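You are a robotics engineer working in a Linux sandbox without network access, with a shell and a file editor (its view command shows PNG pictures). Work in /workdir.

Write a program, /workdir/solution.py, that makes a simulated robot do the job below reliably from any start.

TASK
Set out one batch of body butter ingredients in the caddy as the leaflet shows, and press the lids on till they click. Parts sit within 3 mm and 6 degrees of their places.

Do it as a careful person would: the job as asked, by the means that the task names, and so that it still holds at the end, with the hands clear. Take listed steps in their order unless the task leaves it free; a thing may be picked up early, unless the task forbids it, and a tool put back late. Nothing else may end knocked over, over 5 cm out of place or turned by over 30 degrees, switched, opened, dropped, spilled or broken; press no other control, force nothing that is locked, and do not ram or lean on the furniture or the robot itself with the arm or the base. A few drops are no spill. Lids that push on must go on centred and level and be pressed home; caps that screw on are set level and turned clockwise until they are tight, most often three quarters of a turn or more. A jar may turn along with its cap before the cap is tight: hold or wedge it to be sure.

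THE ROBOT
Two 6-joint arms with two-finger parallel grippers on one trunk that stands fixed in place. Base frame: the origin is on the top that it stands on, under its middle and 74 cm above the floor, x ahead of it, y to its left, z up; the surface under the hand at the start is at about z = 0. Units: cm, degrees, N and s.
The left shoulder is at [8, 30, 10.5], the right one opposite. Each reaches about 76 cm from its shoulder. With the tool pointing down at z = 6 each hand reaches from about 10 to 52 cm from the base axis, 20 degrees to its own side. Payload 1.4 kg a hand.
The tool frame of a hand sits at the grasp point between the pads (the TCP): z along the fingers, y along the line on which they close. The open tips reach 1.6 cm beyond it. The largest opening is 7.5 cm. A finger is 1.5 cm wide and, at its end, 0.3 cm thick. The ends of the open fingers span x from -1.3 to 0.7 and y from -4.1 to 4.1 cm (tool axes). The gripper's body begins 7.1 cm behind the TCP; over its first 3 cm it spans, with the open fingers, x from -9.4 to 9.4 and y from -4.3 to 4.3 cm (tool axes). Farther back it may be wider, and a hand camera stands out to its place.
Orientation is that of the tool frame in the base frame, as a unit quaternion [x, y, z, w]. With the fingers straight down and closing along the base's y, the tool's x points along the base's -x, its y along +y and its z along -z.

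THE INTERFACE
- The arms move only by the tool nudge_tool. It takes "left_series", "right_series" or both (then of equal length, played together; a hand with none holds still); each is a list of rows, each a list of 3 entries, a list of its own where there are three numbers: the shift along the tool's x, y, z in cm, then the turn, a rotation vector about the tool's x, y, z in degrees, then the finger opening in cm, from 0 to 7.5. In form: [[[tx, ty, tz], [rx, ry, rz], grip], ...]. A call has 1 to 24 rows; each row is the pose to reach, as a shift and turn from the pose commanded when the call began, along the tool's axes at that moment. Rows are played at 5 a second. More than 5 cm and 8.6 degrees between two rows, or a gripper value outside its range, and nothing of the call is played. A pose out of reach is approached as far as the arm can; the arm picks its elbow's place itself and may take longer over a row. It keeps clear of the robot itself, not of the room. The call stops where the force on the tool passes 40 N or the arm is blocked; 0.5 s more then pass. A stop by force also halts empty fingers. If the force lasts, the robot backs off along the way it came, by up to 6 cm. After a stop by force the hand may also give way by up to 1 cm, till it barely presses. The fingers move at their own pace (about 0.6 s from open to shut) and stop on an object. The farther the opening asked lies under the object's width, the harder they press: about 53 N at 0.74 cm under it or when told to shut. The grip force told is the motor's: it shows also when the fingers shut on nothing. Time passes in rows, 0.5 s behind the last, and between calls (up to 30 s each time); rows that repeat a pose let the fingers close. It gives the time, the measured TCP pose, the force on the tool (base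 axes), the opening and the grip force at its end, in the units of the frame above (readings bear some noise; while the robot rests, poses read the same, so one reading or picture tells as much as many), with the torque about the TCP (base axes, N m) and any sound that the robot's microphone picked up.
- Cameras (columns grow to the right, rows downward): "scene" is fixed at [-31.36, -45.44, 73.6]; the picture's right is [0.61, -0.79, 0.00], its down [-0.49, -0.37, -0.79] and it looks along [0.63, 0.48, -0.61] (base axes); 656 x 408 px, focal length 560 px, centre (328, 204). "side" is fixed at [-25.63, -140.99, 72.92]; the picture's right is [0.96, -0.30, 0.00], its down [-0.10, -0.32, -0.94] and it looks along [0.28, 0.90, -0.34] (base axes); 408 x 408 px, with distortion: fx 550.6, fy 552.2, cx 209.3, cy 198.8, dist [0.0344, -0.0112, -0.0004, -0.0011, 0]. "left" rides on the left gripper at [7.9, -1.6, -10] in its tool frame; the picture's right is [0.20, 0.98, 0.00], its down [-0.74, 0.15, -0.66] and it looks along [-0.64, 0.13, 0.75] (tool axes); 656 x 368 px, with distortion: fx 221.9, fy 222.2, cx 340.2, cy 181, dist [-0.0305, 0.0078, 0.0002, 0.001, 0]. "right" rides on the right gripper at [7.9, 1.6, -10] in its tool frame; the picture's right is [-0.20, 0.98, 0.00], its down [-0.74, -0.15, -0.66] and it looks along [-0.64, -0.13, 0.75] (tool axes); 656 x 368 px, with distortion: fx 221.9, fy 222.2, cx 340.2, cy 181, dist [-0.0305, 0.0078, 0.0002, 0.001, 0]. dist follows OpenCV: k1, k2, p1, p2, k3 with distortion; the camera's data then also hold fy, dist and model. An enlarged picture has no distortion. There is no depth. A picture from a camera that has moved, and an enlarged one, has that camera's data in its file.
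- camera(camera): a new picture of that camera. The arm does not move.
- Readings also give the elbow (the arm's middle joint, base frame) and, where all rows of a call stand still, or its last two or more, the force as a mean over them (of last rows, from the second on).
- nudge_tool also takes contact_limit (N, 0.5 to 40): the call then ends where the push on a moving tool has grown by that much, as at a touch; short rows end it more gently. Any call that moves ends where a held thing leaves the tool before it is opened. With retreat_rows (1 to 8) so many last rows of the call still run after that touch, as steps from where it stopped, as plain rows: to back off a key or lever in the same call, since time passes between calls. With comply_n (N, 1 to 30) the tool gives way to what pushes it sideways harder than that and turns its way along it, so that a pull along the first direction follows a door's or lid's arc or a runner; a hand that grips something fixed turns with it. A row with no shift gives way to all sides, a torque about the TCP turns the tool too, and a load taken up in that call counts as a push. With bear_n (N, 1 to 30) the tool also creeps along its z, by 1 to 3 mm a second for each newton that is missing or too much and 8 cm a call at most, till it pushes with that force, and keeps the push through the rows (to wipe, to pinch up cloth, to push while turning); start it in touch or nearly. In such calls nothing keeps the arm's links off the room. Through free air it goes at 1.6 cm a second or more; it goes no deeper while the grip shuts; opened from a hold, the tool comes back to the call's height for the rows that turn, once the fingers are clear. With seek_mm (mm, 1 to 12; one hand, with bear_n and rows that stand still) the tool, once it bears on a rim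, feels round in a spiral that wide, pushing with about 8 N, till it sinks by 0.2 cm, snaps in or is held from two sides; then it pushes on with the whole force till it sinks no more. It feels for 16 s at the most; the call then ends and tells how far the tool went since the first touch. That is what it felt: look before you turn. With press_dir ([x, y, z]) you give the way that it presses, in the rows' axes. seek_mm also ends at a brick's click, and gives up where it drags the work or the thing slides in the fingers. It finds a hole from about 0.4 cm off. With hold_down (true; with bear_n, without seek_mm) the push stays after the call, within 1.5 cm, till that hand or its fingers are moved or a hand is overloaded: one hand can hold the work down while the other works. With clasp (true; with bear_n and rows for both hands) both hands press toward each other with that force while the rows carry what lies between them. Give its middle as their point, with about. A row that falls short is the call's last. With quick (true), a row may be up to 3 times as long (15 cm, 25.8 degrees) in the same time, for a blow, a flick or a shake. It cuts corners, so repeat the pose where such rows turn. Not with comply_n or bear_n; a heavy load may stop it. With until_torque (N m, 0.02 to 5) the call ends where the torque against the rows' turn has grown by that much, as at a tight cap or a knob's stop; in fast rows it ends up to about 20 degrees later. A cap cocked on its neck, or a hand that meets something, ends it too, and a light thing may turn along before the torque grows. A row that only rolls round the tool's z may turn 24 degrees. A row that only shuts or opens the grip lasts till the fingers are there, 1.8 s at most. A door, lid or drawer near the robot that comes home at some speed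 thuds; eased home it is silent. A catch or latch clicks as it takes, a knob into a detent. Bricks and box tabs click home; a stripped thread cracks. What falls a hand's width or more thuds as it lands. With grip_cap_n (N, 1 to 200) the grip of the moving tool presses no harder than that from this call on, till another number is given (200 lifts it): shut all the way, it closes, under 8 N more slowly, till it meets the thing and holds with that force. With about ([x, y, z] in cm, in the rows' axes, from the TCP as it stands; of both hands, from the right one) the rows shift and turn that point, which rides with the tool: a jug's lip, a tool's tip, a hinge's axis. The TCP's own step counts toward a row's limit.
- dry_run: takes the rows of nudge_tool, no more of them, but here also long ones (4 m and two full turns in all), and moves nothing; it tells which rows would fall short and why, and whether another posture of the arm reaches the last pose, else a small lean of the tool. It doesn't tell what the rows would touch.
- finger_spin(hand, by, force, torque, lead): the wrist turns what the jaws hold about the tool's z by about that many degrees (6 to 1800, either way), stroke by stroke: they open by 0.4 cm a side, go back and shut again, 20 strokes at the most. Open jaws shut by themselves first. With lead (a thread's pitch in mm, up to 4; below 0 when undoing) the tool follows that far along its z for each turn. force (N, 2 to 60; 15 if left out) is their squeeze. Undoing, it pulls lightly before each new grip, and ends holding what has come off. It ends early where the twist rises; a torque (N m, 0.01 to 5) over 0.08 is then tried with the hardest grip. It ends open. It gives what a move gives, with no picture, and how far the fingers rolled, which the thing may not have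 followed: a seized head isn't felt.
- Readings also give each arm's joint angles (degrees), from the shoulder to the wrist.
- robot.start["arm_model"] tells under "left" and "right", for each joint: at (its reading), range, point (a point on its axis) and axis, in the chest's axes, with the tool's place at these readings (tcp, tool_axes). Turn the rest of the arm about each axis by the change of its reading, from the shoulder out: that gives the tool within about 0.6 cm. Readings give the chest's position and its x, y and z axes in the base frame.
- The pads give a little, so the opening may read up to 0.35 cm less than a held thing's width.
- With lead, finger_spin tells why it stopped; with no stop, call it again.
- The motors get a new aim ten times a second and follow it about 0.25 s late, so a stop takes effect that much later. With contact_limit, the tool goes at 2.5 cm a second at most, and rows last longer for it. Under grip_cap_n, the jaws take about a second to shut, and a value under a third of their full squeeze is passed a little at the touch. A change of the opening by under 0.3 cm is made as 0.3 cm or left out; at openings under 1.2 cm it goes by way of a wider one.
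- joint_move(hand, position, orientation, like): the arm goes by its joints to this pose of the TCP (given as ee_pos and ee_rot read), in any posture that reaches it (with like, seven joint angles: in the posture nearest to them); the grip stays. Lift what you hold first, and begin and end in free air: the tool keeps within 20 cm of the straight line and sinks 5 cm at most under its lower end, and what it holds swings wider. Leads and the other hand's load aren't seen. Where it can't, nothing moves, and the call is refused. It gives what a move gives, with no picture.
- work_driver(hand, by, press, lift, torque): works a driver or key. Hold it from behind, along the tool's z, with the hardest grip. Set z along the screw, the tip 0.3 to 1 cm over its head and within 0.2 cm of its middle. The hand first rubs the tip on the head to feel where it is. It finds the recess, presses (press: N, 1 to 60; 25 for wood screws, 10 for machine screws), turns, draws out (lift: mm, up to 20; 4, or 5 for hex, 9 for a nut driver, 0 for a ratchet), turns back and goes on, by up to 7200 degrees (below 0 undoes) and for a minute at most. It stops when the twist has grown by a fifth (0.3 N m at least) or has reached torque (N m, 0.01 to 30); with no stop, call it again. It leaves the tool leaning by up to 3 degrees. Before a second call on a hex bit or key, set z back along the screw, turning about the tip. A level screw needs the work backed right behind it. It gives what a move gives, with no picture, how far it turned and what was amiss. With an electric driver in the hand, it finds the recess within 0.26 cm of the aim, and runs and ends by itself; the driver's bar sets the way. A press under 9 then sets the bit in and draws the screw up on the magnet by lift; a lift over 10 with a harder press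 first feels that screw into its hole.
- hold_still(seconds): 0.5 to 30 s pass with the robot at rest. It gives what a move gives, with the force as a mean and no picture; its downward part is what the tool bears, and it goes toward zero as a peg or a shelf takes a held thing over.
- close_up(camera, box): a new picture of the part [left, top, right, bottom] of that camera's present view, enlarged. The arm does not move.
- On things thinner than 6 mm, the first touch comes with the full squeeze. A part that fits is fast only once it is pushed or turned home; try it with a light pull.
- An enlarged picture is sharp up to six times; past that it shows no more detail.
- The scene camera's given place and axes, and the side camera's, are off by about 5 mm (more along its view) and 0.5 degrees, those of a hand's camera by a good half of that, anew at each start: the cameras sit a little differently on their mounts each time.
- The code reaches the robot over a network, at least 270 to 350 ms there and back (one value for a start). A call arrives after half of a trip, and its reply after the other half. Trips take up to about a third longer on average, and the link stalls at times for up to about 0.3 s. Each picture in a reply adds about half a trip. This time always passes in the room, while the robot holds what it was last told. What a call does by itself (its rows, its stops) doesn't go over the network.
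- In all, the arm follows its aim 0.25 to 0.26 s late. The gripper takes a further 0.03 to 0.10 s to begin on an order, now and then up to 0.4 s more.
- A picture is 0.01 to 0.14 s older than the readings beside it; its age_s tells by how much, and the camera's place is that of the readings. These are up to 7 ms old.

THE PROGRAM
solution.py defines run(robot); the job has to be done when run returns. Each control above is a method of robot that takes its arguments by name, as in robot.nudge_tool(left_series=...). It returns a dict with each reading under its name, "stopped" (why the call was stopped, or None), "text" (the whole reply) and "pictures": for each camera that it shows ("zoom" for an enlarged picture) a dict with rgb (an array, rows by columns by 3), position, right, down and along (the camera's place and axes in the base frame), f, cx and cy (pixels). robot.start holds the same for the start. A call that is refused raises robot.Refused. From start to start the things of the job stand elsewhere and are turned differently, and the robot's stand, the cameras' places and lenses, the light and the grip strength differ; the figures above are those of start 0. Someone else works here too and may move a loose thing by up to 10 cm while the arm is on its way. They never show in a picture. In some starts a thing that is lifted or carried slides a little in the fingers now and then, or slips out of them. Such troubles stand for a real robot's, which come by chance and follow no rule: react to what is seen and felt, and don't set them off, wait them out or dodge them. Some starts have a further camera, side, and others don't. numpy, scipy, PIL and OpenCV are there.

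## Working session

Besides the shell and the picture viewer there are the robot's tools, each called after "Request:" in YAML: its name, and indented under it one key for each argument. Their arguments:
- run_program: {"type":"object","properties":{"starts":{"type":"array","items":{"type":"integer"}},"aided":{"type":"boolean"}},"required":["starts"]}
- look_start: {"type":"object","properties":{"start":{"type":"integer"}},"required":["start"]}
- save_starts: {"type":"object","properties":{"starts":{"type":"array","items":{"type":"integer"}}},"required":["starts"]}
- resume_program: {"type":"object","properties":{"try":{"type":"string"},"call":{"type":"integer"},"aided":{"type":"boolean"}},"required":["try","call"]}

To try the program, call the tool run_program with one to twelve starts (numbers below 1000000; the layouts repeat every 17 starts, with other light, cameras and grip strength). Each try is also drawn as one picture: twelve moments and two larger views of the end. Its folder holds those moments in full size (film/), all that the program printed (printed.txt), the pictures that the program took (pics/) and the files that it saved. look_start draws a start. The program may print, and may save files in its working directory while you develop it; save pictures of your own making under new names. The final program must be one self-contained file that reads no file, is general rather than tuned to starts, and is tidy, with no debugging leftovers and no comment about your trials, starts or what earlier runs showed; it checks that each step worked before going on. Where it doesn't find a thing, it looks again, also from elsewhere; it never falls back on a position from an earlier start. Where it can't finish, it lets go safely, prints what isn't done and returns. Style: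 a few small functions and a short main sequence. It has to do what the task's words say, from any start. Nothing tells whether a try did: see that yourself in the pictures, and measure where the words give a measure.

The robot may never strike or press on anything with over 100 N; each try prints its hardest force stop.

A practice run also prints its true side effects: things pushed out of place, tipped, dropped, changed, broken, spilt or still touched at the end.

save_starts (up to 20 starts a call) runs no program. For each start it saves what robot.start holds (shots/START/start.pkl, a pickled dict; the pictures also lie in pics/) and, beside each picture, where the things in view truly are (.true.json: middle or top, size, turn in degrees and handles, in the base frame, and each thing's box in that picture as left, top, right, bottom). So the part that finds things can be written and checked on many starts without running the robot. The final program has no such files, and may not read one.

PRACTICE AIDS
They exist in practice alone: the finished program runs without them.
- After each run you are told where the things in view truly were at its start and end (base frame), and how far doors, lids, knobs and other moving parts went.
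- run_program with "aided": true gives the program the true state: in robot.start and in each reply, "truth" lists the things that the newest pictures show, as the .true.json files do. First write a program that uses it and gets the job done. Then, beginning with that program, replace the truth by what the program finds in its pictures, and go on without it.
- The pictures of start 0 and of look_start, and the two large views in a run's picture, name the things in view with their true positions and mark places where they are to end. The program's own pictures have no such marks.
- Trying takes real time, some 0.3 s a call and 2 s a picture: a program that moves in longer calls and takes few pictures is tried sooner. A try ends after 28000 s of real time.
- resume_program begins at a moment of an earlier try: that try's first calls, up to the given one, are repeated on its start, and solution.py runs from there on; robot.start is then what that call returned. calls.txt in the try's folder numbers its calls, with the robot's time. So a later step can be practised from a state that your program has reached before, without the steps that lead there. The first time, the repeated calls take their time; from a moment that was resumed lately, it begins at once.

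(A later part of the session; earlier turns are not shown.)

Request:
run_program:
  starts: [170,171,174,185]
  aided: true

```text
start 170: the program ran to its end; ended at 1367 s after 764 calls; force stops 0; side effects: none; picture: runs/018_start170/film.png
truly, at the start (base frame, cm): ingredient caddy middle [35.6, 19.0, 2.3], turned -90.0 degrees; small glass pot middle [45.2, -1.4, 2.9], turned -88.0 degrees; small glass pot middle [33.6, -0.5, 2.9], turned -90.0 degrees; small glass pot middle [9.7, -8.3, 1.9], turned -28.0 degrees; beeswax disc middle [38.1, 45.8, 1.8], turned 1.0 degrees; shea butter disc middle [44.1, 39.0, 1.8], turned -90.0 degrees; shea butter disc middle [28.9, 51.3, 1.8], turned -21.0 degrees; coconut oil disc middle [16.8, 41.8, 1.8], turned 47.0 degrees; coconut oil disc middle [31.9, 44.5, 1.8], turned -113.0 degrees; lavender vial middle [18.4, 5.9, 4.5], turned -25.0 degrees; tea tree vial middle [24.7, 19.4, 4.5], turned -176.0 degrees; pot lid middle [43.6, -13.9, 1.7], turned -103.0 degrees; pot lid middle [33.6, -9.3, 1.7], turned -90.0 degrees; pot lid middle [25.5, -0.5, 1.7], turned -29.0 degrees; cocoa butter disc middle [36.6, 39.0, 1.8], turned -90.0 degrees; guest towel middle [29.6, -30.3, 1.9], its own corners [[24.0, -19.4, 0.3], [22.4, -33.2, 1.9], [18.6, -41.2, 0.7], [31.4, -20.6, 5.0]], 33% lying open
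truly, at the end (base frame, cm): ingredient caddy middle [35.6, 19.0, 2.3], turned -90.0 degrees; small glass pot middle [39.2, 27.3, 4.1], turned -46.0 degrees; small glass pot middle [39.3, 10.8, 4.1], turned -90.0 degrees; small glass pot middle [39.2, 19.0, 4.1], turned 17.0 degrees; beeswax disc middle [39.2, 27.4, 3.4], turned -35.0 degrees; shea butter disc middle [39.1, 18.9, 4.9], turned -121.0 degrees; shea butter disc middle [39.2, 19.1, 3.4], turned -96.0 degrees; coconut oil disc middle [39.2, 10.8, 4.9], turned -73.0 degrees; coconut oil disc middle [39.4, 11.0, 3.4], turned -169.0 degrees; lavender vial middle [31.3, 28.5, 5.7], turned 26.0 degrees; tea tree vial middle [31.5, 9.6, 5.7], turned -177.0 degrees; pot lid middle [39.3, 10.8, 5.8], turned -75.0 degrees; pot lid middle [39.2, 19.0, 5.8], turned -53.0 degrees; pot lid middle [39.2, 27.3, 5.8], turned 51.0 degrees; clove vial middle [21.6, 27.5, 4.5], turned -90.0 degrees; guest towel middle [29.6, -30.3, 1.9], its own corners [[24.0, -19.4, 0.3], [22.4, -33.2, 1.9], [18.6, -41.2, 0.7], [31.4, -20.6, 5.0]], 33% lying open
Looking again, as the pot is not where it was.
Looking again, as the hand was stopped as it rose.
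Looking again, as no shea butter is in reach.
Looking again, as no shea butter is in reach.
Looking again, as no shea butter is in reach.
The batch is set out and the lids have clicked.

start 171: the program ran to its end; ended at 926 s after 555 calls; force stops 0; side effects: none; picture: runs/018_start171/film.png
truly, at the start (base frame, cm): ingredient caddy middle [35.6, -1.0, 2.3], turned -90.0 degrees; small glass pot middle [42.6, -20.5, 2.9], turned -90.0 degrees; small glass pot middle [33.6, -20.5, 2.9], turned -90.0 degrees; small glass pot middle [15.7, -22.5, 2.7], turned 86.0 degrees; beeswax disc middle [29.0, 16.2, 1.8], turned -139.0 degrees; shea butter disc middle [44.1, 19.0, 1.8], turned -90.0 degrees; shea butter disc middle [29.1, 26.5, 1.8], turned -90.0 degrees; coconut oil disc middle [15.4, 18.6, 1.4], turned -114.0 degrees; coconut oil disc middle [36.7, 28.1, 1.8], turned 22.0 degrees; lavender vial middle [17.2, -12.8, 4.5], turned -122.0 degrees; tea tree vial middle [25.3, 0.0, 4.5], turned 124.0 degrees; pot lid middle [49.0, -31.0, 1.5], turned 13.0 degrees; pot lid middle [39.3, -31.1, 1.7], turned -58.0 degrees; pot lid middle [24.5, -31.2, 1.7], turned -111.0 degrees; cocoa butter disc middle [44.1, 26.5, 1.8], turned -90.0 degrees; cocoa butter disc middle [36.6, 19.0, 1.8], turned -90.0 degrees
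truly, at the end (base frame, cm): ingredient caddy middle [35.6, -1.0, 2.3], turned -90.0 degrees; small glass pot middle [39.2, 7.2, 4.1], turned -45.0 degrees; small glass pot middle [39.2, -0.8, 4.6], turned -66.0 degrees; small glass pot middle [39.3, -9.2, 4.1], turned -2.0 degrees; beeswax disc middle [39.2, 7.1, 3.4], turned -149.0 degrees; shea butter disc middle [39.2, -0.4, 5.3], turned -142.0 degrees; shea butter disc middle [39.3, -0.9, 3.9], turned -157.0 degrees; coconut oil disc middle [39.4, -9.4, 3.4], turned -14.0 degrees; lavender vial middle [31.5, 8.6, 5.7], turned -91.0 degrees; tea tree vial middle [31.4, -10.4, 5.7], turned 111.0 degrees; pot lid middle [39.2, 7.2, 5.8], turned 83.0 degrees; pot lid middle [39.2, -0.3, 6.2], turned -14.0 degrees; guest towel middle [29.6, -50.3, 1.9], its own corners [[24.0, -39.4, 0.3], [22.4, -53.2, 1.9], [18.6, -61.2, 0.7], [31.4, -40.6, 5.0]], 33% lying open; cocoa butter disc middle [36.6, 19.0, 1.8], turned -90.0 degrees; cocoa butter disc middle [44.1, 26.5, 1.8], turned -90.0 degrees; clove vial middle [21.6, 7.5, 4.5], turned -90.0 degrees
The batch is set out and the lids have clicked.

start 174: the program ran to its end; ended at 1683 s after 911 calls; force stops 0; side effects: none; picture: runs/018_start174/film.png
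truly, at the start (base frame, cm): ingredient caddy middle [35.6, 29.0, 2.3], turned -90.0 degrees; small glass pot middle [44.5, 8.6, 2.9], turned -157.0 degrees; small glass pot middle [33.6, 9.5, 2.9], turned -90.0 degrees; small glass pot middle [15.4, 6.3, 2.6], turned -56.0 degrees; beeswax disc middle [43.8, 63.1, 1.3], turned -23.0 degrees; shea butter disc middle [44.1, 49.0, 1.8], turned -90.0 degrees; shea butter disc middle [30.6, 55.9, 1.8], turned -177.0 degrees; coconut oil disc middle [10.5, 50.7, 0.8], turned 179.0 degrees; coconut oil disc middle [28.7, 49.4, 1.8], turned -93.0 degrees; lavender vial middle [13.1, 20.3, 1.5], turned -88.0 degrees; tea tree vial middle [12.7, 15.5, 1.5], turned 85.0 degrees; pot lid middle [45.6, -4.7, 1.5], turned -58.0 degrees; pot lid middle [35.2, -1.9, 1.7], turned -76.0 degrees; pot lid middle [26.7, 6.4, 1.7], turned -174.0 degrees; guest towel middle [29.6, -20.3, 1.9], its own corners [[24.0, -9.4, 0.3], [22.4, -23.2, 1.9], [18.6, -31.2, 0.7], [31.4, -10.6, 5.0]], 33% lying open; clove vial middle [21.6, 37.5, 4.5], turned -90.0 degrees
truly, at the end (base frame, cm): ingredient caddy middle [35.6, 29.0, 2.3], turned -90.0 degrees; small glass pot middle [39.2, 37.2, 4.1], turned -123.0 degrees; beeswax disc middle [39.2, 37.0, 3.4], turned -90.0 degrees; shea butter disc middle [39.2, 29.0, 4.9], turned -115.0 degrees; shea butter disc middle [39.1, 29.1, 3.4], turned 131.0 degrees; coconut oil disc middle [39.2, 20.8, 4.9], turned 80.0 degrees; coconut oil disc middle [39.1, 20.7, 3.4], turned -135.0 degrees; lavender vial middle [31.5, 38.4, 5.7], turned -42.0 degrees; pot lid middle [39.2, 20.7, 5.8], turned -55.0 degrees; pot lid middle [39.2, 37.2, 5.8], turned -123.0 degrees; clove vial middle [21.6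, 37.5, 4.5], turned -90.0 degrees; green prep board middle [32.6, 29.0, 0.5], turned -90.0 degrees; cocoa butter disc middle [36.6, 49.0, 1.8], turned -90.0 degrees; guest towel middle [29.6, -20.3, 1.9], its own corners [[24.0, -9.4, 0.3], [22.4, -23.2, 1.9], [18.6, -31.2, 0.7], [31.4, -10.6, 5.0]], 33% lying open; cocoa butter disc middle [44.1, 56.5, 1.8], turned -90.0 degrees
Looking again, as the pot is not where it was.
Looking again, as there is no room for the hand.
Looking again, as the arm was stopped on its way.
Looking again, as the arm was stopped on its way.
Looking again, as there is no room for the hand.
Looking again, as the tea tree does not come over its place.
The batch is set out and the lids have clicked.

start 185: the program ran to its end; ended at 1051 s after 629 calls; force stops 0; side effects: none; picture: runs/018_start185/film.png
truly, at the start (base frame, cm): ingredient caddy middle [35.6, 9.0, 2.3], turned -90.0 degrees; small glass pot middle [42.5, -9.4, 2.9], turned 39.0 degrees; small glass pot middle [33.6, -10.5, 2.9], turned -90.0 degrees; small glass pot middle [10.4, -8.1, 1.9], turned -176.0 degrees; beeswax disc middle [29.1, 29.0, 1.8], turned -90.0 degrees; shea butter disc middle [43.9, 27.5, 1.8], turned -102.0 degrees; shea butter disc middle [43.0, 43.0, 1.4], turned -103.0 degrees; coconut oil disc middle [16.0, 30.0, 1.5], turned 89.0 degrees; coconut oil disc middle [29.5, 37.8, 1.8], turned -2.0 degrees; lavender vial middle [20.8, -3.6, 4.5], turned -70.0 degrees; tea tree vial middle [21.6, 7.4, 4.5], turned -22.0 degrees; pot lid middle [48.4, -23.8, 1.3], turned -5.0 degrees; pot lid middle [40.5, -18.3, 1.7], turned -108.0 degrees; pot lid middle [28.5, -21.4, 1.7], turned 105.0 degrees; cocoa butter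 disc middle [36.6, 29.0, 1.8], turned -90.0 degrees; cocoa butter disc middle [44.1, 36.5, 1.8], turned -90.0 degrees
truly, at the end (base frame, cm): ingredient caddy middle [35.6, 9.0, 2.3], turned -90.0 degrees; small glass pot middle [39.3, 0.9, 4.1], turned 56.0 degrees; small glass pot middle [39.3, 9.0, 4.1], turned -116.0 degrees; beeswax disc middle [39.2, 17.4, 3.4], turned -121.0 degrees; shea butter disc middle [39.3, 9.1, 3.4], turned -146.0 degrees; shea butter disc middle [39.2, 8.9, 4.9], turned 163.0 degrees; coconut oil disc middle [39.3, 1.0, 4.9], turned 105.0 degrees; coconut oil disc middle [39.2, 0.9, 3.4], turned -76.0 degrees; lavender vial middle [31.4, 18.4, 5.7], turned -9.0 degrees; tea tree vial middle [31.4, -0.4, 5.7], turned -23.0 degrees; pot lid middle [39.3, 9.0, 5.8], turned 63.0 degrees; pot lid middle [39.3, 0.9, 5.8], turned -64.0 degrees; pot lid middle [39.2, 17.3, 5.8], turned 142.0 degrees; guest towel middle [29.6, -40.3, 1.9], its own corners [[24.0, -29.4, 0.3], [22.4, -43.2, 1.9], [18.6, -51.2, 0.7], [31.4, -30.6, 5.0]], 33% lying open; clove vial middle [21.6, 17.5, 4.5], turned -90.0 degrees; cocoa butter disc middle [36.6, 29.0, 1.8], turned -90.0 degrees
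Looking again, as the fingers do not get round the coconut oil.
The batch is set out and the lids have clicked.
```

```bash
cd /workdir; ls; ls runs | tail -30; ls dev dev/src; wc -l dev/src/*
```

```text
dev
pics
runs
shots
solution.py
start0
v
010_start127
010_start128
010_start129
010_start130
011_start131
011_start132
011_start133
011_start134
011_start135
012_start1
012_start18
013_start9
014_start17
015_start136
016_start137
016_start138
016_start139
016_start140
016_start142
016_start146
016_start150
016_start151
017_start153
017_start154
017_start155
017_start156
018_start170
018_start171
018_start174
018_start185
dev:
__pycache__
build.py
cadmed.npy
cal.pkl
core.py
data.py
dfit.py
dfit2.py
dfit3.py
dfit4.py
dfit5.py
dfit6.py
dfit7.py
dfit8.py
dry.py
dry153.pkl
dry154.pkl
dry155.pkl
dry156.pkl
ed.py
err.pkl
hooks.py
k1.pkl
lib.py
lid.py
mock.py
mont.py
old
pl.py
room.pkl
runlib.py
sheet.py
src
t1.py
t2.py
t3.py
t4.py
t5.py
t6.py
tr.sh
vis.py
x8.npy

dev/src:
a_geom.py
b_arm.py
c_view.py
d_calib.py
e_room.py
f_parts.py
g_plan.py
h_survey.py
i_skills.py
j_main.py
  106 dev/src/a_geom.py
  119 dev/src/b_arm.py
  197 dev/src/c_view.py
   41 dev/src/d_calib.py
  169 dev/src/e_room.py
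  120 dev/src/f_parts.py
  162 dev/src/g_plan.py
   50 dev/src/h_survey.py
  185 dev/src/i_skills.py
   74 dev/src/j_main.py
 1223 total
```

```bash
cd /workdir/dev; cat src/a_geom.py src/b_arm.py src/c_view.py src/d_calib.py
```

```text
import re
from collections import namedtuple
from contextlib import suppress
from functools import cached_property, lru_cache
from itertools import chain, product
from operator import attrgetter

import cv2
import numpy as np
from scipy.ndimage import distance_transform_edt, gaussian_filter1d
from scipy.optimize import least_squares, linear_sum_assignment
from scipy.spatial.transform import Rotation

UP = np.array([0.0, 0.0, 1.0])
DOWN = np.diag([-1.0, 1.0, -1.0])
RING = np.array([(np.cos(a), np.sin(a), 0) for a in np.radians(np.arange(0, 360, 30))])


def unit(v):
    return v / np.maximum(np.linalg.norm(v, axis=-1, keepdims=True), 1e-9)


def turn(vector):
    return cv2.Rodrigues(np.asarray(vector, float))[0]


def turn_of(R):
    return Rotation.from_matrix(R).as_rotvec()


def yaw_of(T):
    return np.arctan2(T[1, 0], T[0, 0])


def pose(place=(0, 0, 0), R=np.eye(3)):
    T = np.eye(4)
    T[:3, :3], T[:3, 3] = R, place
    return T


def carry(T, points):
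    return np.asarray(points, float) @ T[:3, :3].T + T[:3, 3]


def standing(place, axis=UP):
    """A round thing's pose from its middle and axis."""
    normal = np.cross(UP, axis) + [1e-6, 0, 0]
    return pose(place, turn(unit(normal) * np.arctan2(np.linalg.norm(normal), axis[2])))


def angle(a, b):
    """Degrees between two unit vectors."""
    return np.degrees(np.arccos(np.clip(a @ b, -1, 1)))


def distance(a, b):
    return np.linalg.norm(a[:3, 3] - b[:3, 3])


def twist(a, b):
    """Radians between two poses."""
    return np.linalg.norm(turn_of(a[:3, :3].T @ b[:3, :3]))


def above(tool, rise):
    """The tool so far out in the direction nearest to straight up that runs along the pads."""
    return pose(rise * unit(UP - tool[2, 1] * tool[:3, 1])) @ tool


def nudged(T, x):
    """T shifted by x[:3] and turned about its own origin by x[3:], in the outer axes."""
    return pose(T[:3, 3] + x[:3], turn(x[3:6]) @ T[:3, :3])


class Chain:
    """The kinematics of one arm: a turn, three parallel bends, a sideways bend and a roll."""

    def __init__(self, start, side):
        model = start["arm_model"][side]
        points = np.array(model["point"]) + start["chest position"]
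        shoulder, elbow, wrist = points[[1, 3, 4]]
        tool = pose(np.add(model["tcp"], start["chest position"]), np.array(model["tool_axes"]).T)
        cross = points[6] + np.dot(points[5] - points[6], model["axis"][6]) * np.array(model["axis"][6])
        self.base = np.r_[points[0, :2], shoulder[2]]
        self.links = np.linalg.norm([shoulder - self.base, elbow - shoulder, wrist - elbow, cross - wrist], axis=1)
        self.crook = np.arccos(unit(elbow - shoulder) @ unit(wrist - elbow)) - np.radians(model["at"][3])
        self.cross = carry(np.linalg.inv(tool), cross) * [1, 0, 1]
        self.limits = np.radians(np.array(model["range"])[[0, 1, 3, 4, 5, 6]].T)

    def forward(self, q):
        slopes = np.array([np.pi / 2, q[1], q[1] + q[2] + self.crook, q[1] + q[2] + q[3]])
        out, up = self.links @ np.sin(slopes), self.links @ np.cos(slopes)
        R = turn(q[0] * UP) @ turn([0, slopes[3] - np.pi, 0]) @ turn([q[4] - np.pi / 2, 0, 0]) @ turn(q[5] * UP) @ DOWN
        return pose(self.base + [out * np.cos(q[0]), out * np.sin(q[0]), up] - R @ self.cross, R)

    def inverse(self, T):
        x, y, up = carry(T, self.cross) - self.base
        swing = np.arctan2(y, x)
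        R = turn(-swing * UP) @ T[:3, :3] @ DOWN
        pitch, side, roll = np.arctan2(R[0, 2], R[2, 2]), -np.arcsin(R[1, 2]), np.arctan2(R[1, 0], R[1, 1])
        offset, upper, fore, last = self.links
        out, up = np.hypot(x, y) - offset + last * np.sin(pitch), up + last * np.cos(pitch)
        bend = np.arccos(np.clip((out ** 2 + up ** 2 - upper ** 2 - fore ** 2) / (2 * upper * fore), -1, 1))
        shoulder = np.arctan2(out, up) - np.arctan2(fore * np.sin(bend), upper + fore * np.cos(bend))
        elbow = bend - self.crook
        return np.array([swing, shoulder, elbow, pitch + np.pi - shoulder - elbow, side + np.pi / 2, roll])
PLAY = np.radians([0.21, 0.45, 0.48, 0.32, 0.3, 0.3])  # how far a joint trails its command
STICK = np.array([1.5, 12, 12, 6, 6, 6])  # lead taken up for each unit of motion after a reversal
OPEN = 7.5


class Trouble(Exception):
    """A step has not worked."""


def check(condition, complaint):
    if not condition:
        raise Trouble(complaint)


class Arm:
    """Moves one arm. Poses are true ones: the readings, corrected by the arm's calibration."""

    def __init__(self, robot, side):
        self.robot, self.side = robot, side
        self.chain = Chain(robot.start, side)
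        self.offsets, self.shift, self.gain = np.zeros(6), np.zeros(3), np.ones(3)
        self.lag, self.grip, self.load, self.clicks = np.zeros(6), OPEN, None, 0
        self.read(robot.start)
        self.lens = lens = robot.start["pictures"][side]
        axes = Rotation.from_matrix(np.array([lens["right"], lens["down"], lens["along"]]).T).as_matrix()
        self.camera = np.linalg.inv(self.reading) @ pose(lens["position"], axes)

    def read(self, reply):
        R = Rotation.from_quat(reply[self.side + "_ee_rot"]).as_matrix()
        self.reading = pose(reply[self.side + "_ee_pos"], R)
        self.q = self.chain.inverse(self.reading)
        self.opening = reply[self.side + "_opening"]
        self.clicks += bool(re.search("heard:.*(snap|click)", reply.get("text", "")))

    def forward(self, q):
        return pose(self.shift) @ self.chain.forward(q + self.offsets)

    def inverse(self, T):
        return self.chain.inverse(pose(-self.shift) @ T) - self.offsets

    @property
    def tool(self):
        return self.forward(self.q)

    def nudge(self, steps, **options):
        """One call through these poses in the tool's axes; False if it was stopped."""
        rows = [[step[:3, 3].tolist(), np.degrees(turn_of(step[:3, :3])).tolist(), float(self.grip)] for step in steps]
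        try:
            reply = self.robot.nudge_tool(**{self.side + "_series": rows}, **options)
        except self.robot.Refused:
            return False
        self.read(reply)
        return not reply["stopped"]

    def play(self, joints, **options):
        """One call through these joint readings, each joint led by its play; False if it did not get there."""
        origin = np.linalg.inv(self.chain.forward(self.q + self.lag))
        steps, lag, last = [], self.lag, self.q
        for q in joints:
            lag, last = np.clip(lag + STICK * (q - last), -PLAY, PLAY), q
            steps.append(origin @ self.chain.forward(q + lag))
        went_on = self.nudge(steps, **options)
        self.lag = np.clip(lag + (last - self.q) * (np.abs(lag) < PLAY), -PLAY, PLAY) * went_on
        return went_on and np.abs(last - self.q).max() < 0.06

    def follow(self, corners, pace=3.5, **options):
        """Goes through these joint readings at so many cm a row."""
        way = np.vstack([np.linspace(a, b, 12) for a, b in zip([self.q, *corners], corners)])
        poses = [self.chain.forward(q) for q in way]
        rows = np.cumsum([0] + [max(distance(a, b) / pace, twist(a, b) / 0.11) + 1e-6 for a, b in zip(poses, poses[1:])])
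        at = np.linspace(0, rows[-1], int(rows[-1]) + 2)[1:]
        joints = np.array([np.interp(at, rows, column) for column in way.T]).T
        return all(self.play([*part, part[-1]], **options) for part in np.array_split(joints, len(joints) // 23 + 1))

    def line(self, tool, pace=2.0, **options):
        """Goes straight to the tool pose."""
        now = self.tool
        change = np.r_[tool[:3, 3] - now[:3, 3], turn_of(tool[:3, :3] @ now[:3, :3].T)]
        return self.follow([self.inverse(nudged(now, share * change)) for share in (0.25, 0.5, 0.75, 1)], pace, **options)

    def settle(self, tool, within):
        """Comes that near the tool pose with the joints' play taken up, so that it can go straight down from there."""
        q = self.inverse(tool)
        back = np.copysign(0.011, q - self.inverse(above(tool, -1)))
        self.follow([q + back], 1)
        for _ in range(4):
            self.play([q + share * back for share in (1, 1, 0.5, 0, 0)])
            if distance(self.tool, tool) < within:
                break

    def fingers(self, opening, **options):
        self.grip = opening
        self.nudge([pose()] * 2, **options)

    def bear(self, force):
        """Pushes along the fingers with that force for a few seconds, and draws back."""
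        self.nudge([pose()] * 16, bear_n=force)
        self.nudge([pose(-back * UP) for back in (1, 2, 3, 4, 5, 5)])

    def snap(self, box=(0, 0, 656, 368)):
        reply = self.robot.close_up(camera=self.side, box=[int(b) for b in box])
        if self.side + "_ee_pos" in reply:
            self.read(reply)
        return reply["pictures"]["zoom"], self.q, self.opening

    def view(self, picture, q, opening):
        view = View(picture, self.forward(q) @ self.camera, self.gain)
        for piece in hand_pieces(opening):
            view.hide(carry(self.forward(q), piece))
        return view

    def look(self, point=None, radius=4.0):
        """The whole view, or an enlarged one of that much around a point."""
        if point is None:
            return self.view(*self.snap())
        whole = View(self.lens, self.tool @ self.camera)
        half = np.clip(radius * whole.scale(point) * np.array([1.3, 1]), [40, 31], [239, 184])
        middle = np.clip(whole.project(point), half, [656, 368] - half)
        return self.view(*self.snap(np.r_[middle - half, middle + half]))
def hand_pieces(opening):
    """The corners of the fingers and of the gripper's body at their two ends, in the tool's axes."""
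    def end(corners, ys):
        return [(x, y, z) for x, z in corners for y in ys]

    h = opening / 2
    fingers = [[end([(-0.6, 1.6), (0.7, 1.6)], (s * h, s * (h + 0.3))), end([(-9.4, -5.5), (0.7, -6)], (s * h, s * (h + 2.5)))] for s in (-1, 1)]
    return np.array(fingers + [[end([(-9.4, z), (0.7, z)], (-4.6, 4.6)) for z in (-6, -9)]])


class View:
    """A picture and the pose of its camera. What the hand hides reads as NaN."""

    def __init__(self, picture, T, gain=1.0):
        self.rgb, self.T = (picture["rgb"] * gain).astype(np.float32), T
        self.f, self.centre = picture["f"], np.array([picture["cx"], picture["cy"]])

    def hide(self, points):
        mask = np.zeros(self.rgb.shape[:2], np.uint8)
        hull = cv2.convexHull(np.clip(self.project(points.reshape(-1, 3)), -2e4, 2e4).astype(np.int32))
        cv2.fillConvexPoly(mask, hull, 1)
        cv2.polylines(mask, [hull], True, 1, int(0.024 * self.f))
        self.rgb[mask > 0] = np.nan

    @cached_property
    def edges(self):
        """For each pixel the distance to the nearest edge, and that edge's doubled direction times its clearness."""
        smooth = cv2.GaussianBlur(np.sqrt(self.rgb) * 16, (5, 5), 0.8)
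        dx, dy = (np.nan_to_num(cv2.Sobel(smooth, -1, *order)) for order in ((1, 0), (0, 1)))
        lines = cv2.Canny(dx.astype(np.int16), dy.astype(np.int16), 12, 20, L2gradient=True)
        distance, nearest = distance_transform_edt(lines == 0, return_indices=True)
        doubled = (((dy - 1j * dx) ** 2).sum(2) / ((dx ** 2 + dy ** 2).sum(2) + 900))[tuple(nearest)]
        return np.dstack([distance + 0 * smooth[..., 0], doubled.real, doubled.imag]).astype(np.float32)

    def project(self, points):
        local = (np.asarray(points, float) - self.T[:3, 3]) @ self.T[:3, :3]
        return local[..., :2] / np.maximum(local[..., 2:], 0.01) * self.f + self.centre

    def ray(self, uv):
        return np.r_[(uv - self.centre) / self.f, 1] @ self.T[:3, :3].T

    def scale(self, point):
        """Pixels to the centimetre at that point."""
        return self.f / np.maximum(1.0, (point - self.T[:3, 3]) @ self.T[:3, 2])

    def worth(self, points):
        """How well the points show, from 0 to 1."""
        return np.isfinite(self.colours(points)[:, 0]) * np.clip(2.5 - np.linalg.norm(points - self.T[:3, 3], axis=1) / 22, 0, 1)

    def colours(self, points):
        return sample(self.rgb, self.project(points))

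    def across(self, points, tangents):
        """Where points of an outline show, and the direction across the outline there."""
        uv = self.project(points)
        along = unit(self.project(points + 0.01 * tangents) - uv)
        return uv, along[..., ::-1] * [-1, 1]


def sample(image, uv):
    grid = np.resize(np.clip(uv, -9, 9999).astype(np.float32), (uv.size // 256 + 1, 128, 2))
    values = cv2.remap(image, grid, None, cv2.INTER_LINEAR, borderValue=(np.nan,) * 4)
    return values.reshape(-1, 3)[:uv.size // 2].reshape(*uv.shape[:-1], 3)


def nearest_edges(view, uv, normals, signs, reach):
    """Offsets in pixels to the best edge across each outline point, and the edges' strengths."""
    blur = max(0.7, reach / 5)
    steps = np.arange(-24, 25) * (reach + 3 * blur) / 24
    profiles = sample(view.rgb, uv[:, None] + normals[:, None] * steps[:, None])
    profiles = gaussian_filter1d(profiles, 0.5 * blur / (steps[1] - steps[0]), axis=1, order=1, truncate=3) * blur / (steps[1] - steps[0])
    strength = np.where(signs[:, None] == 0, np.linalg.norm(profiles, axis=2) / 1.7, signs[:, None] * profiles.mean(2))
    seen = np.isfinite(strength[:, np.abs(steps) <= reach / 2]).all(1)
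    strength = np.nan_to_num(strength)
    peaks = (strength >= np.roll(strength, 1, 1)) & (strength >= np.roll(strength, -1, 1)) & (np.abs(steps) <= reach)
    best = np.clip((np.sqrt(np.maximum(strength, 0)) * peaks * np.exp(-0.7 * (steps / reach) ** 2)).argmax(1), 1, 47)
    a, b, c = (strength[np.arange(len(uv)), best + k] for k in (-1, 0, 1))
    offsets = steps[best] + (steps[1] - steps[0]) * np.clip((a - c) / np.minimum(2 * (a - 2 * b + c), -1e-6), -1, 1)
    return offsets, np.where(seen, b * (best > 1), np.nan)


def fit(view, outline, T, spread, reaches):
    """Refines the pose T of a thing till its outline lies on the picture's edges.

    spread: how far T may be off (cm and radians); reaches: how far edges are sought, round by round (cm).
    Gives the pose, the share of the visible outline that fits, and the share that is visible.
    """
    x, spread = np.zeros(6), np.repeat(spread, 6 // len(spread))
    for reach in reaches:
        now = nudged(T, x)
        points, tangents, signs = outline(carry(np.linalg.inv(now), view.T[:3, 3]))
        uv, normals = view.across(carry(now, points), tangents @ now[:3, :3].T)
        reach = max(1.5, reach * view.scale(now[:3, 3]))
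        offsets, strength = nearest_edges(view, uv, normals, signs, reach)
        clear = np.nan_to_num(strength) ** 2 / (np.nan_to_num(strength) ** 2 + 9)
        slopes = np.array([((view.project(carry(nudged(T, x + d), points)) - uv) * normals).sum(1) for d in 1e-4 * np.eye(6)]).T / 1e-4
        step, noise = np.zeros(6), max(0.4, reach / 6)
        for width in noise * np.array([6, 4, 2, 1.5, 1, 1]):
            weights = clear / (1 + ((offsets - slopes @ step) / width) ** 2) ** 2 / (2 * noise) ** 2
            step = np.linalg.solve((slopes.T * weights) @ slopes + np.diag(spread ** -2.0), slopes.T @ (weights * offsets) - x / spread ** 2)
        x = x + step
    seen = np.isfinite(strength)
    fits = clear * (np.abs(offsets - slopes @ step) < 2 * noise)
    return nudged(T, x), fits.sum() / max(1, seen.sum()), seen.mean()


LABELS = [(u - 3.53, u + 3.53, -1.63, 0.63) for u in (-8.2, 0, 8.2)] + [(u - 2.92, u + 2.92, -4.975, -3.435) for u in (-4.4, 4.4)]
CADDY, CADDY_TOP = (-12.8, 12.8, -7.0, 7.0), 3.5
BOARD, BOARD_TOP = (-16.0, 16.0, -33.0, 33.0), 1.0
STEP = 0.4  # of the maps in which flat things are sought
GRID = np.stack(np.meshgrid(np.arange(-10, 75, STEP), np.arange(-75, 95, STEP), indexing="ij"), -1)


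def rectangles(boxes, sign, spacing):
    """The outline of flat rectangles, for fit."""
    points, tangents = [], []
    for u0, u1, v0, v1 in boxes:
        corners = np.array([(u0, v0, 0), (u1, v0, 0), (u1, v1, 0), (u0, v1, 0)])
        for a, b in zip(corners, np.roll(corners, -1, 0)):
            row = np.linspace(a, b, int(np.linalg.norm(b - a) / spacing) + 3)[1:-1]
            points.extend(row)
            tangents.extend([unit(b - a)] * len(row))
    return np.array(points), np.array(tangents), np.full(len(points), sign)


def inside(boxes, xy, T=pose(), margin=0.0):
    """Whether the places lie in any of the boxes, which are given in the axes of the level pose T."""
    u, v = np.moveaxis((xy - T[:2, 3]) @ T[:2, :2], -1, 0)
    return np.any([(u > a - margin) & (u < b + margin) & (v > c - margin) & (v < d + margin) for a, b, c, d in boxes], 0)


def ground(view, height):
    """The view's colours on the map's grid at that height, as far as it sees well."""
    points = np.dstack([GRID, np.full(GRID.shape[:2], height)])
    near = np.linalg.norm(points - view.T[:3, 3], axis=2, keepdims=True) < 70
    return np.where(near, view.colours(points), np.nan)


def match(values, height, pattern, radius, yaws):
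    """The best score and pose of a flat pattern in a map, at one of the turns given in degrees."""
    values = np.nan_to_num(values).astype(np.float32)
    span = np.arange(-int(radius / STEP), int(radius / STEP) + 1) * STEP
    around, best = np.stack(np.meshgrid(span, span, indexing="ij"), -1), (-np.inf, None)
    for yaw in np.radians(yaws):
        kernel = pattern(around @ turn(yaw * UP)[:2, :2]).astype(np.float32)
        scores = cv2.filter2D(values, -1, kernel / np.abs(kernel).sum(), borderType=cv2.BORDER_CONSTANT)
        at = np.unravel_index(scores.argmax(), scores.shape)
        if scores[at] > best[0]:
            best = scores[at], pose([*GRID[at], height], turn(yaw * UP))
    return best


def greenness(rgb):
    return np.clip((rgb[..., 1] / (rgb[..., 0] + 1) - 1.12) * 12, -1, 1)


def label_or_wood(rgb):
    wood = np.clip((rgb[..., 0] / (rgb[..., 1] + 5) - 1.1) * 8, 0, 1)
    return np.clip((rgb.min(-1) - 140) / 50, 0, 1) - wood


def caddy_outline(eye):
    return CADDY_OUTLINE


CADDY_OUTLINE = rectangles(LABELS, -1, 0.5)


def levelled(caddy):
    return pose([*caddy[:2, 3], CADDY_TOP], turn(yaw_of(caddy) * UP))


def find_caddy(view, like=None):
    """The caddy's pose, or None; like is a pose with about the right turn. The camera may be tipped."""
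    def pattern(uv):
        return 3.0 * inside(LABELS, uv) - inside([CADDY], uv)

    yaws = np.arange(0, 360, 5) if like is None else np.degrees(yaw_of(like)) + np.arange(-10, 11, 5)
    T, found = view.T, []
    for pitch in np.radians([-6, -3, 0, 3, 6]):
        view.T = nudged(T, np.r_[0, 0, 0, pitch * unit(np.cross(T[:3, 2], UP))])
        score, caddy = match(label_or_wood(ground(view, CADDY_TOP)), CADDY_TOP, pattern, 15, yaws)
        found.append((score, T @ np.linalg.inv(view.T) @ caddy))
    view.T = T
    caddy, share, seen = fit(view, caddy_outline, max(found, key=lambda f: f[0])[1], (3, 0.1), (1, 0.7, 0.5, 0.3, 0.15, 0.1))
    return caddy if share > 0.88 and seen > 0.65 else None


def find_board_and_leaflet(views):
    """The poses of the green board and of the leaflet's foot, from the middle colours of all views."""
    maps = np.sort([ground(view, 0.7) for view in views], 0)
    middle = np.take_along_axis(maps, np.isfinite(maps).sum(0, keepdims=True) // 2 % len(views), 0)[0]
    board = match(greenness(middle), 0, lambda uv: 2.0 * inside([BOARD], uv) - inside([BOARD], uv, margin=3), 41, range(-90, 90, 2))[1]
    white = np.clip(middle.min(2) - 150, -30, 30)
    white[inside([BOARD], GRID, board)] = -30
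    foot, around = [(0, 2.5, -21, 21), (0, 6, -21, -18), (0, 6, 18, 21)], [(-2.5, 0, -21, 21), (0, 6, -24, -21), (0, 6, 21, 24)]
    return board, match(white, 0, lambda uv: 1.0 * inside(foot, uv) - inside(around, uv), 25, range(-40, 41, 2))[1]
def balance_colours(arm, pictures):
    """Sets the camera's gains so that the board shows its usual green."""
    pixels = np.concatenate([p["rgb"][::4, ::4].reshape(-1, 3) for p in pictures]).astype(float)
    green = pixels[(pixels[:, 1] > 1.12 * pixels[:, 0]) & (pixels[:, 1] > pixels[:, 2]) & (pixels[:, 1] > 70)]
    if len(green) > 100:
        arm.gain = np.array([116, 145, 133]) / np.median(green, 0)


def calibrate_camera(arm, pictures):
    """Finds where the camera truly sits from the open fingertips, which stay dark in all pictures."""
    view, A, b = View(pictures[0], arm.camera), np.zeros((3, 3)), np.zeros(3)
    bright = cv2.resize(np.sort([p["rgb"].max(2) for p in pictures], 0)[-3], None, fx=4, fy=4, interpolation=cv2.INTER_CUBIC)
    for tip in np.array([(0.7, -3.9, 1.6), (0.7, 3.9, 1.6)]):
        size = int(6.5 * view.scale(tip))
        u, v = ((view.project(tip) + 0.5) * 4).astype(int) - size
        window = bright[v:v + 2 * size, u:u + 2 * size]
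        blobs = cv2.connectedComponents(np.uint8(window < np.percentile(window, [1, 45]).mean()))[1]
        rows, cols = np.nonzero(blobs == blobs.flat[window.argmin()])
        apex = np.array([u + cols[rows <= rows.min() + size / 16].mean(), v + rows.min()])
        ray = unit(view.ray((apex + 0.5) / 4 - 0.5))
        A, b = A + np.eye(3) - np.outer(ray, ray), b + tip - ray * (ray @ tip)
    arm.camera[:3, 3] = np.linalg.solve(A, b)


def calibrate_arms(arms, sightings, caddy):
    """Fits the arms' joint offsets and the level caddy's pose to sightings (arm, q, caddy in the camera's axes)."""
    def apply(x):
        for arm, (offsets, slip) in zip(arms, [(x[k:k + 6], x[k + 6:k + 9]) for k in (3, 12)]):
            rest = arm.chain.inverse(pose(arm.chain.base + [34, 0, 1.5], DOWN))
            arm.offsets = offsets.copy()
            arm.shift = (arm.chain.forward(rest) - arm.chain.forward(rest + offsets))[:3, 3] + slip
        return pose([x[0], x[1], CADDY_TOP], turn(x[2] * UP))

    def errors(x):
        back = np.linalg.inv(apply(x))
        gaps = [back @ arm.forward(q) @ arm.camera @ seen for arm, q, seen in sightings]
        spread = np.tile([0.015, 0.012, 0.012, 0.08, 0.05, 0.06, 0.5, 0.5, 0.5], 2)
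        return np.concatenate([np.r_[gap[:3, 3] / 0.2, turn_of(gap[:3, :3]) / 0.007] for gap in gaps] + [x[3:] / spread])

    result = least_squares(errors, np.r_[caddy[:2, 3], yaw_of(caddy), np.zeros(18)], loss="soft_l1")
    return apply(result.x)
```

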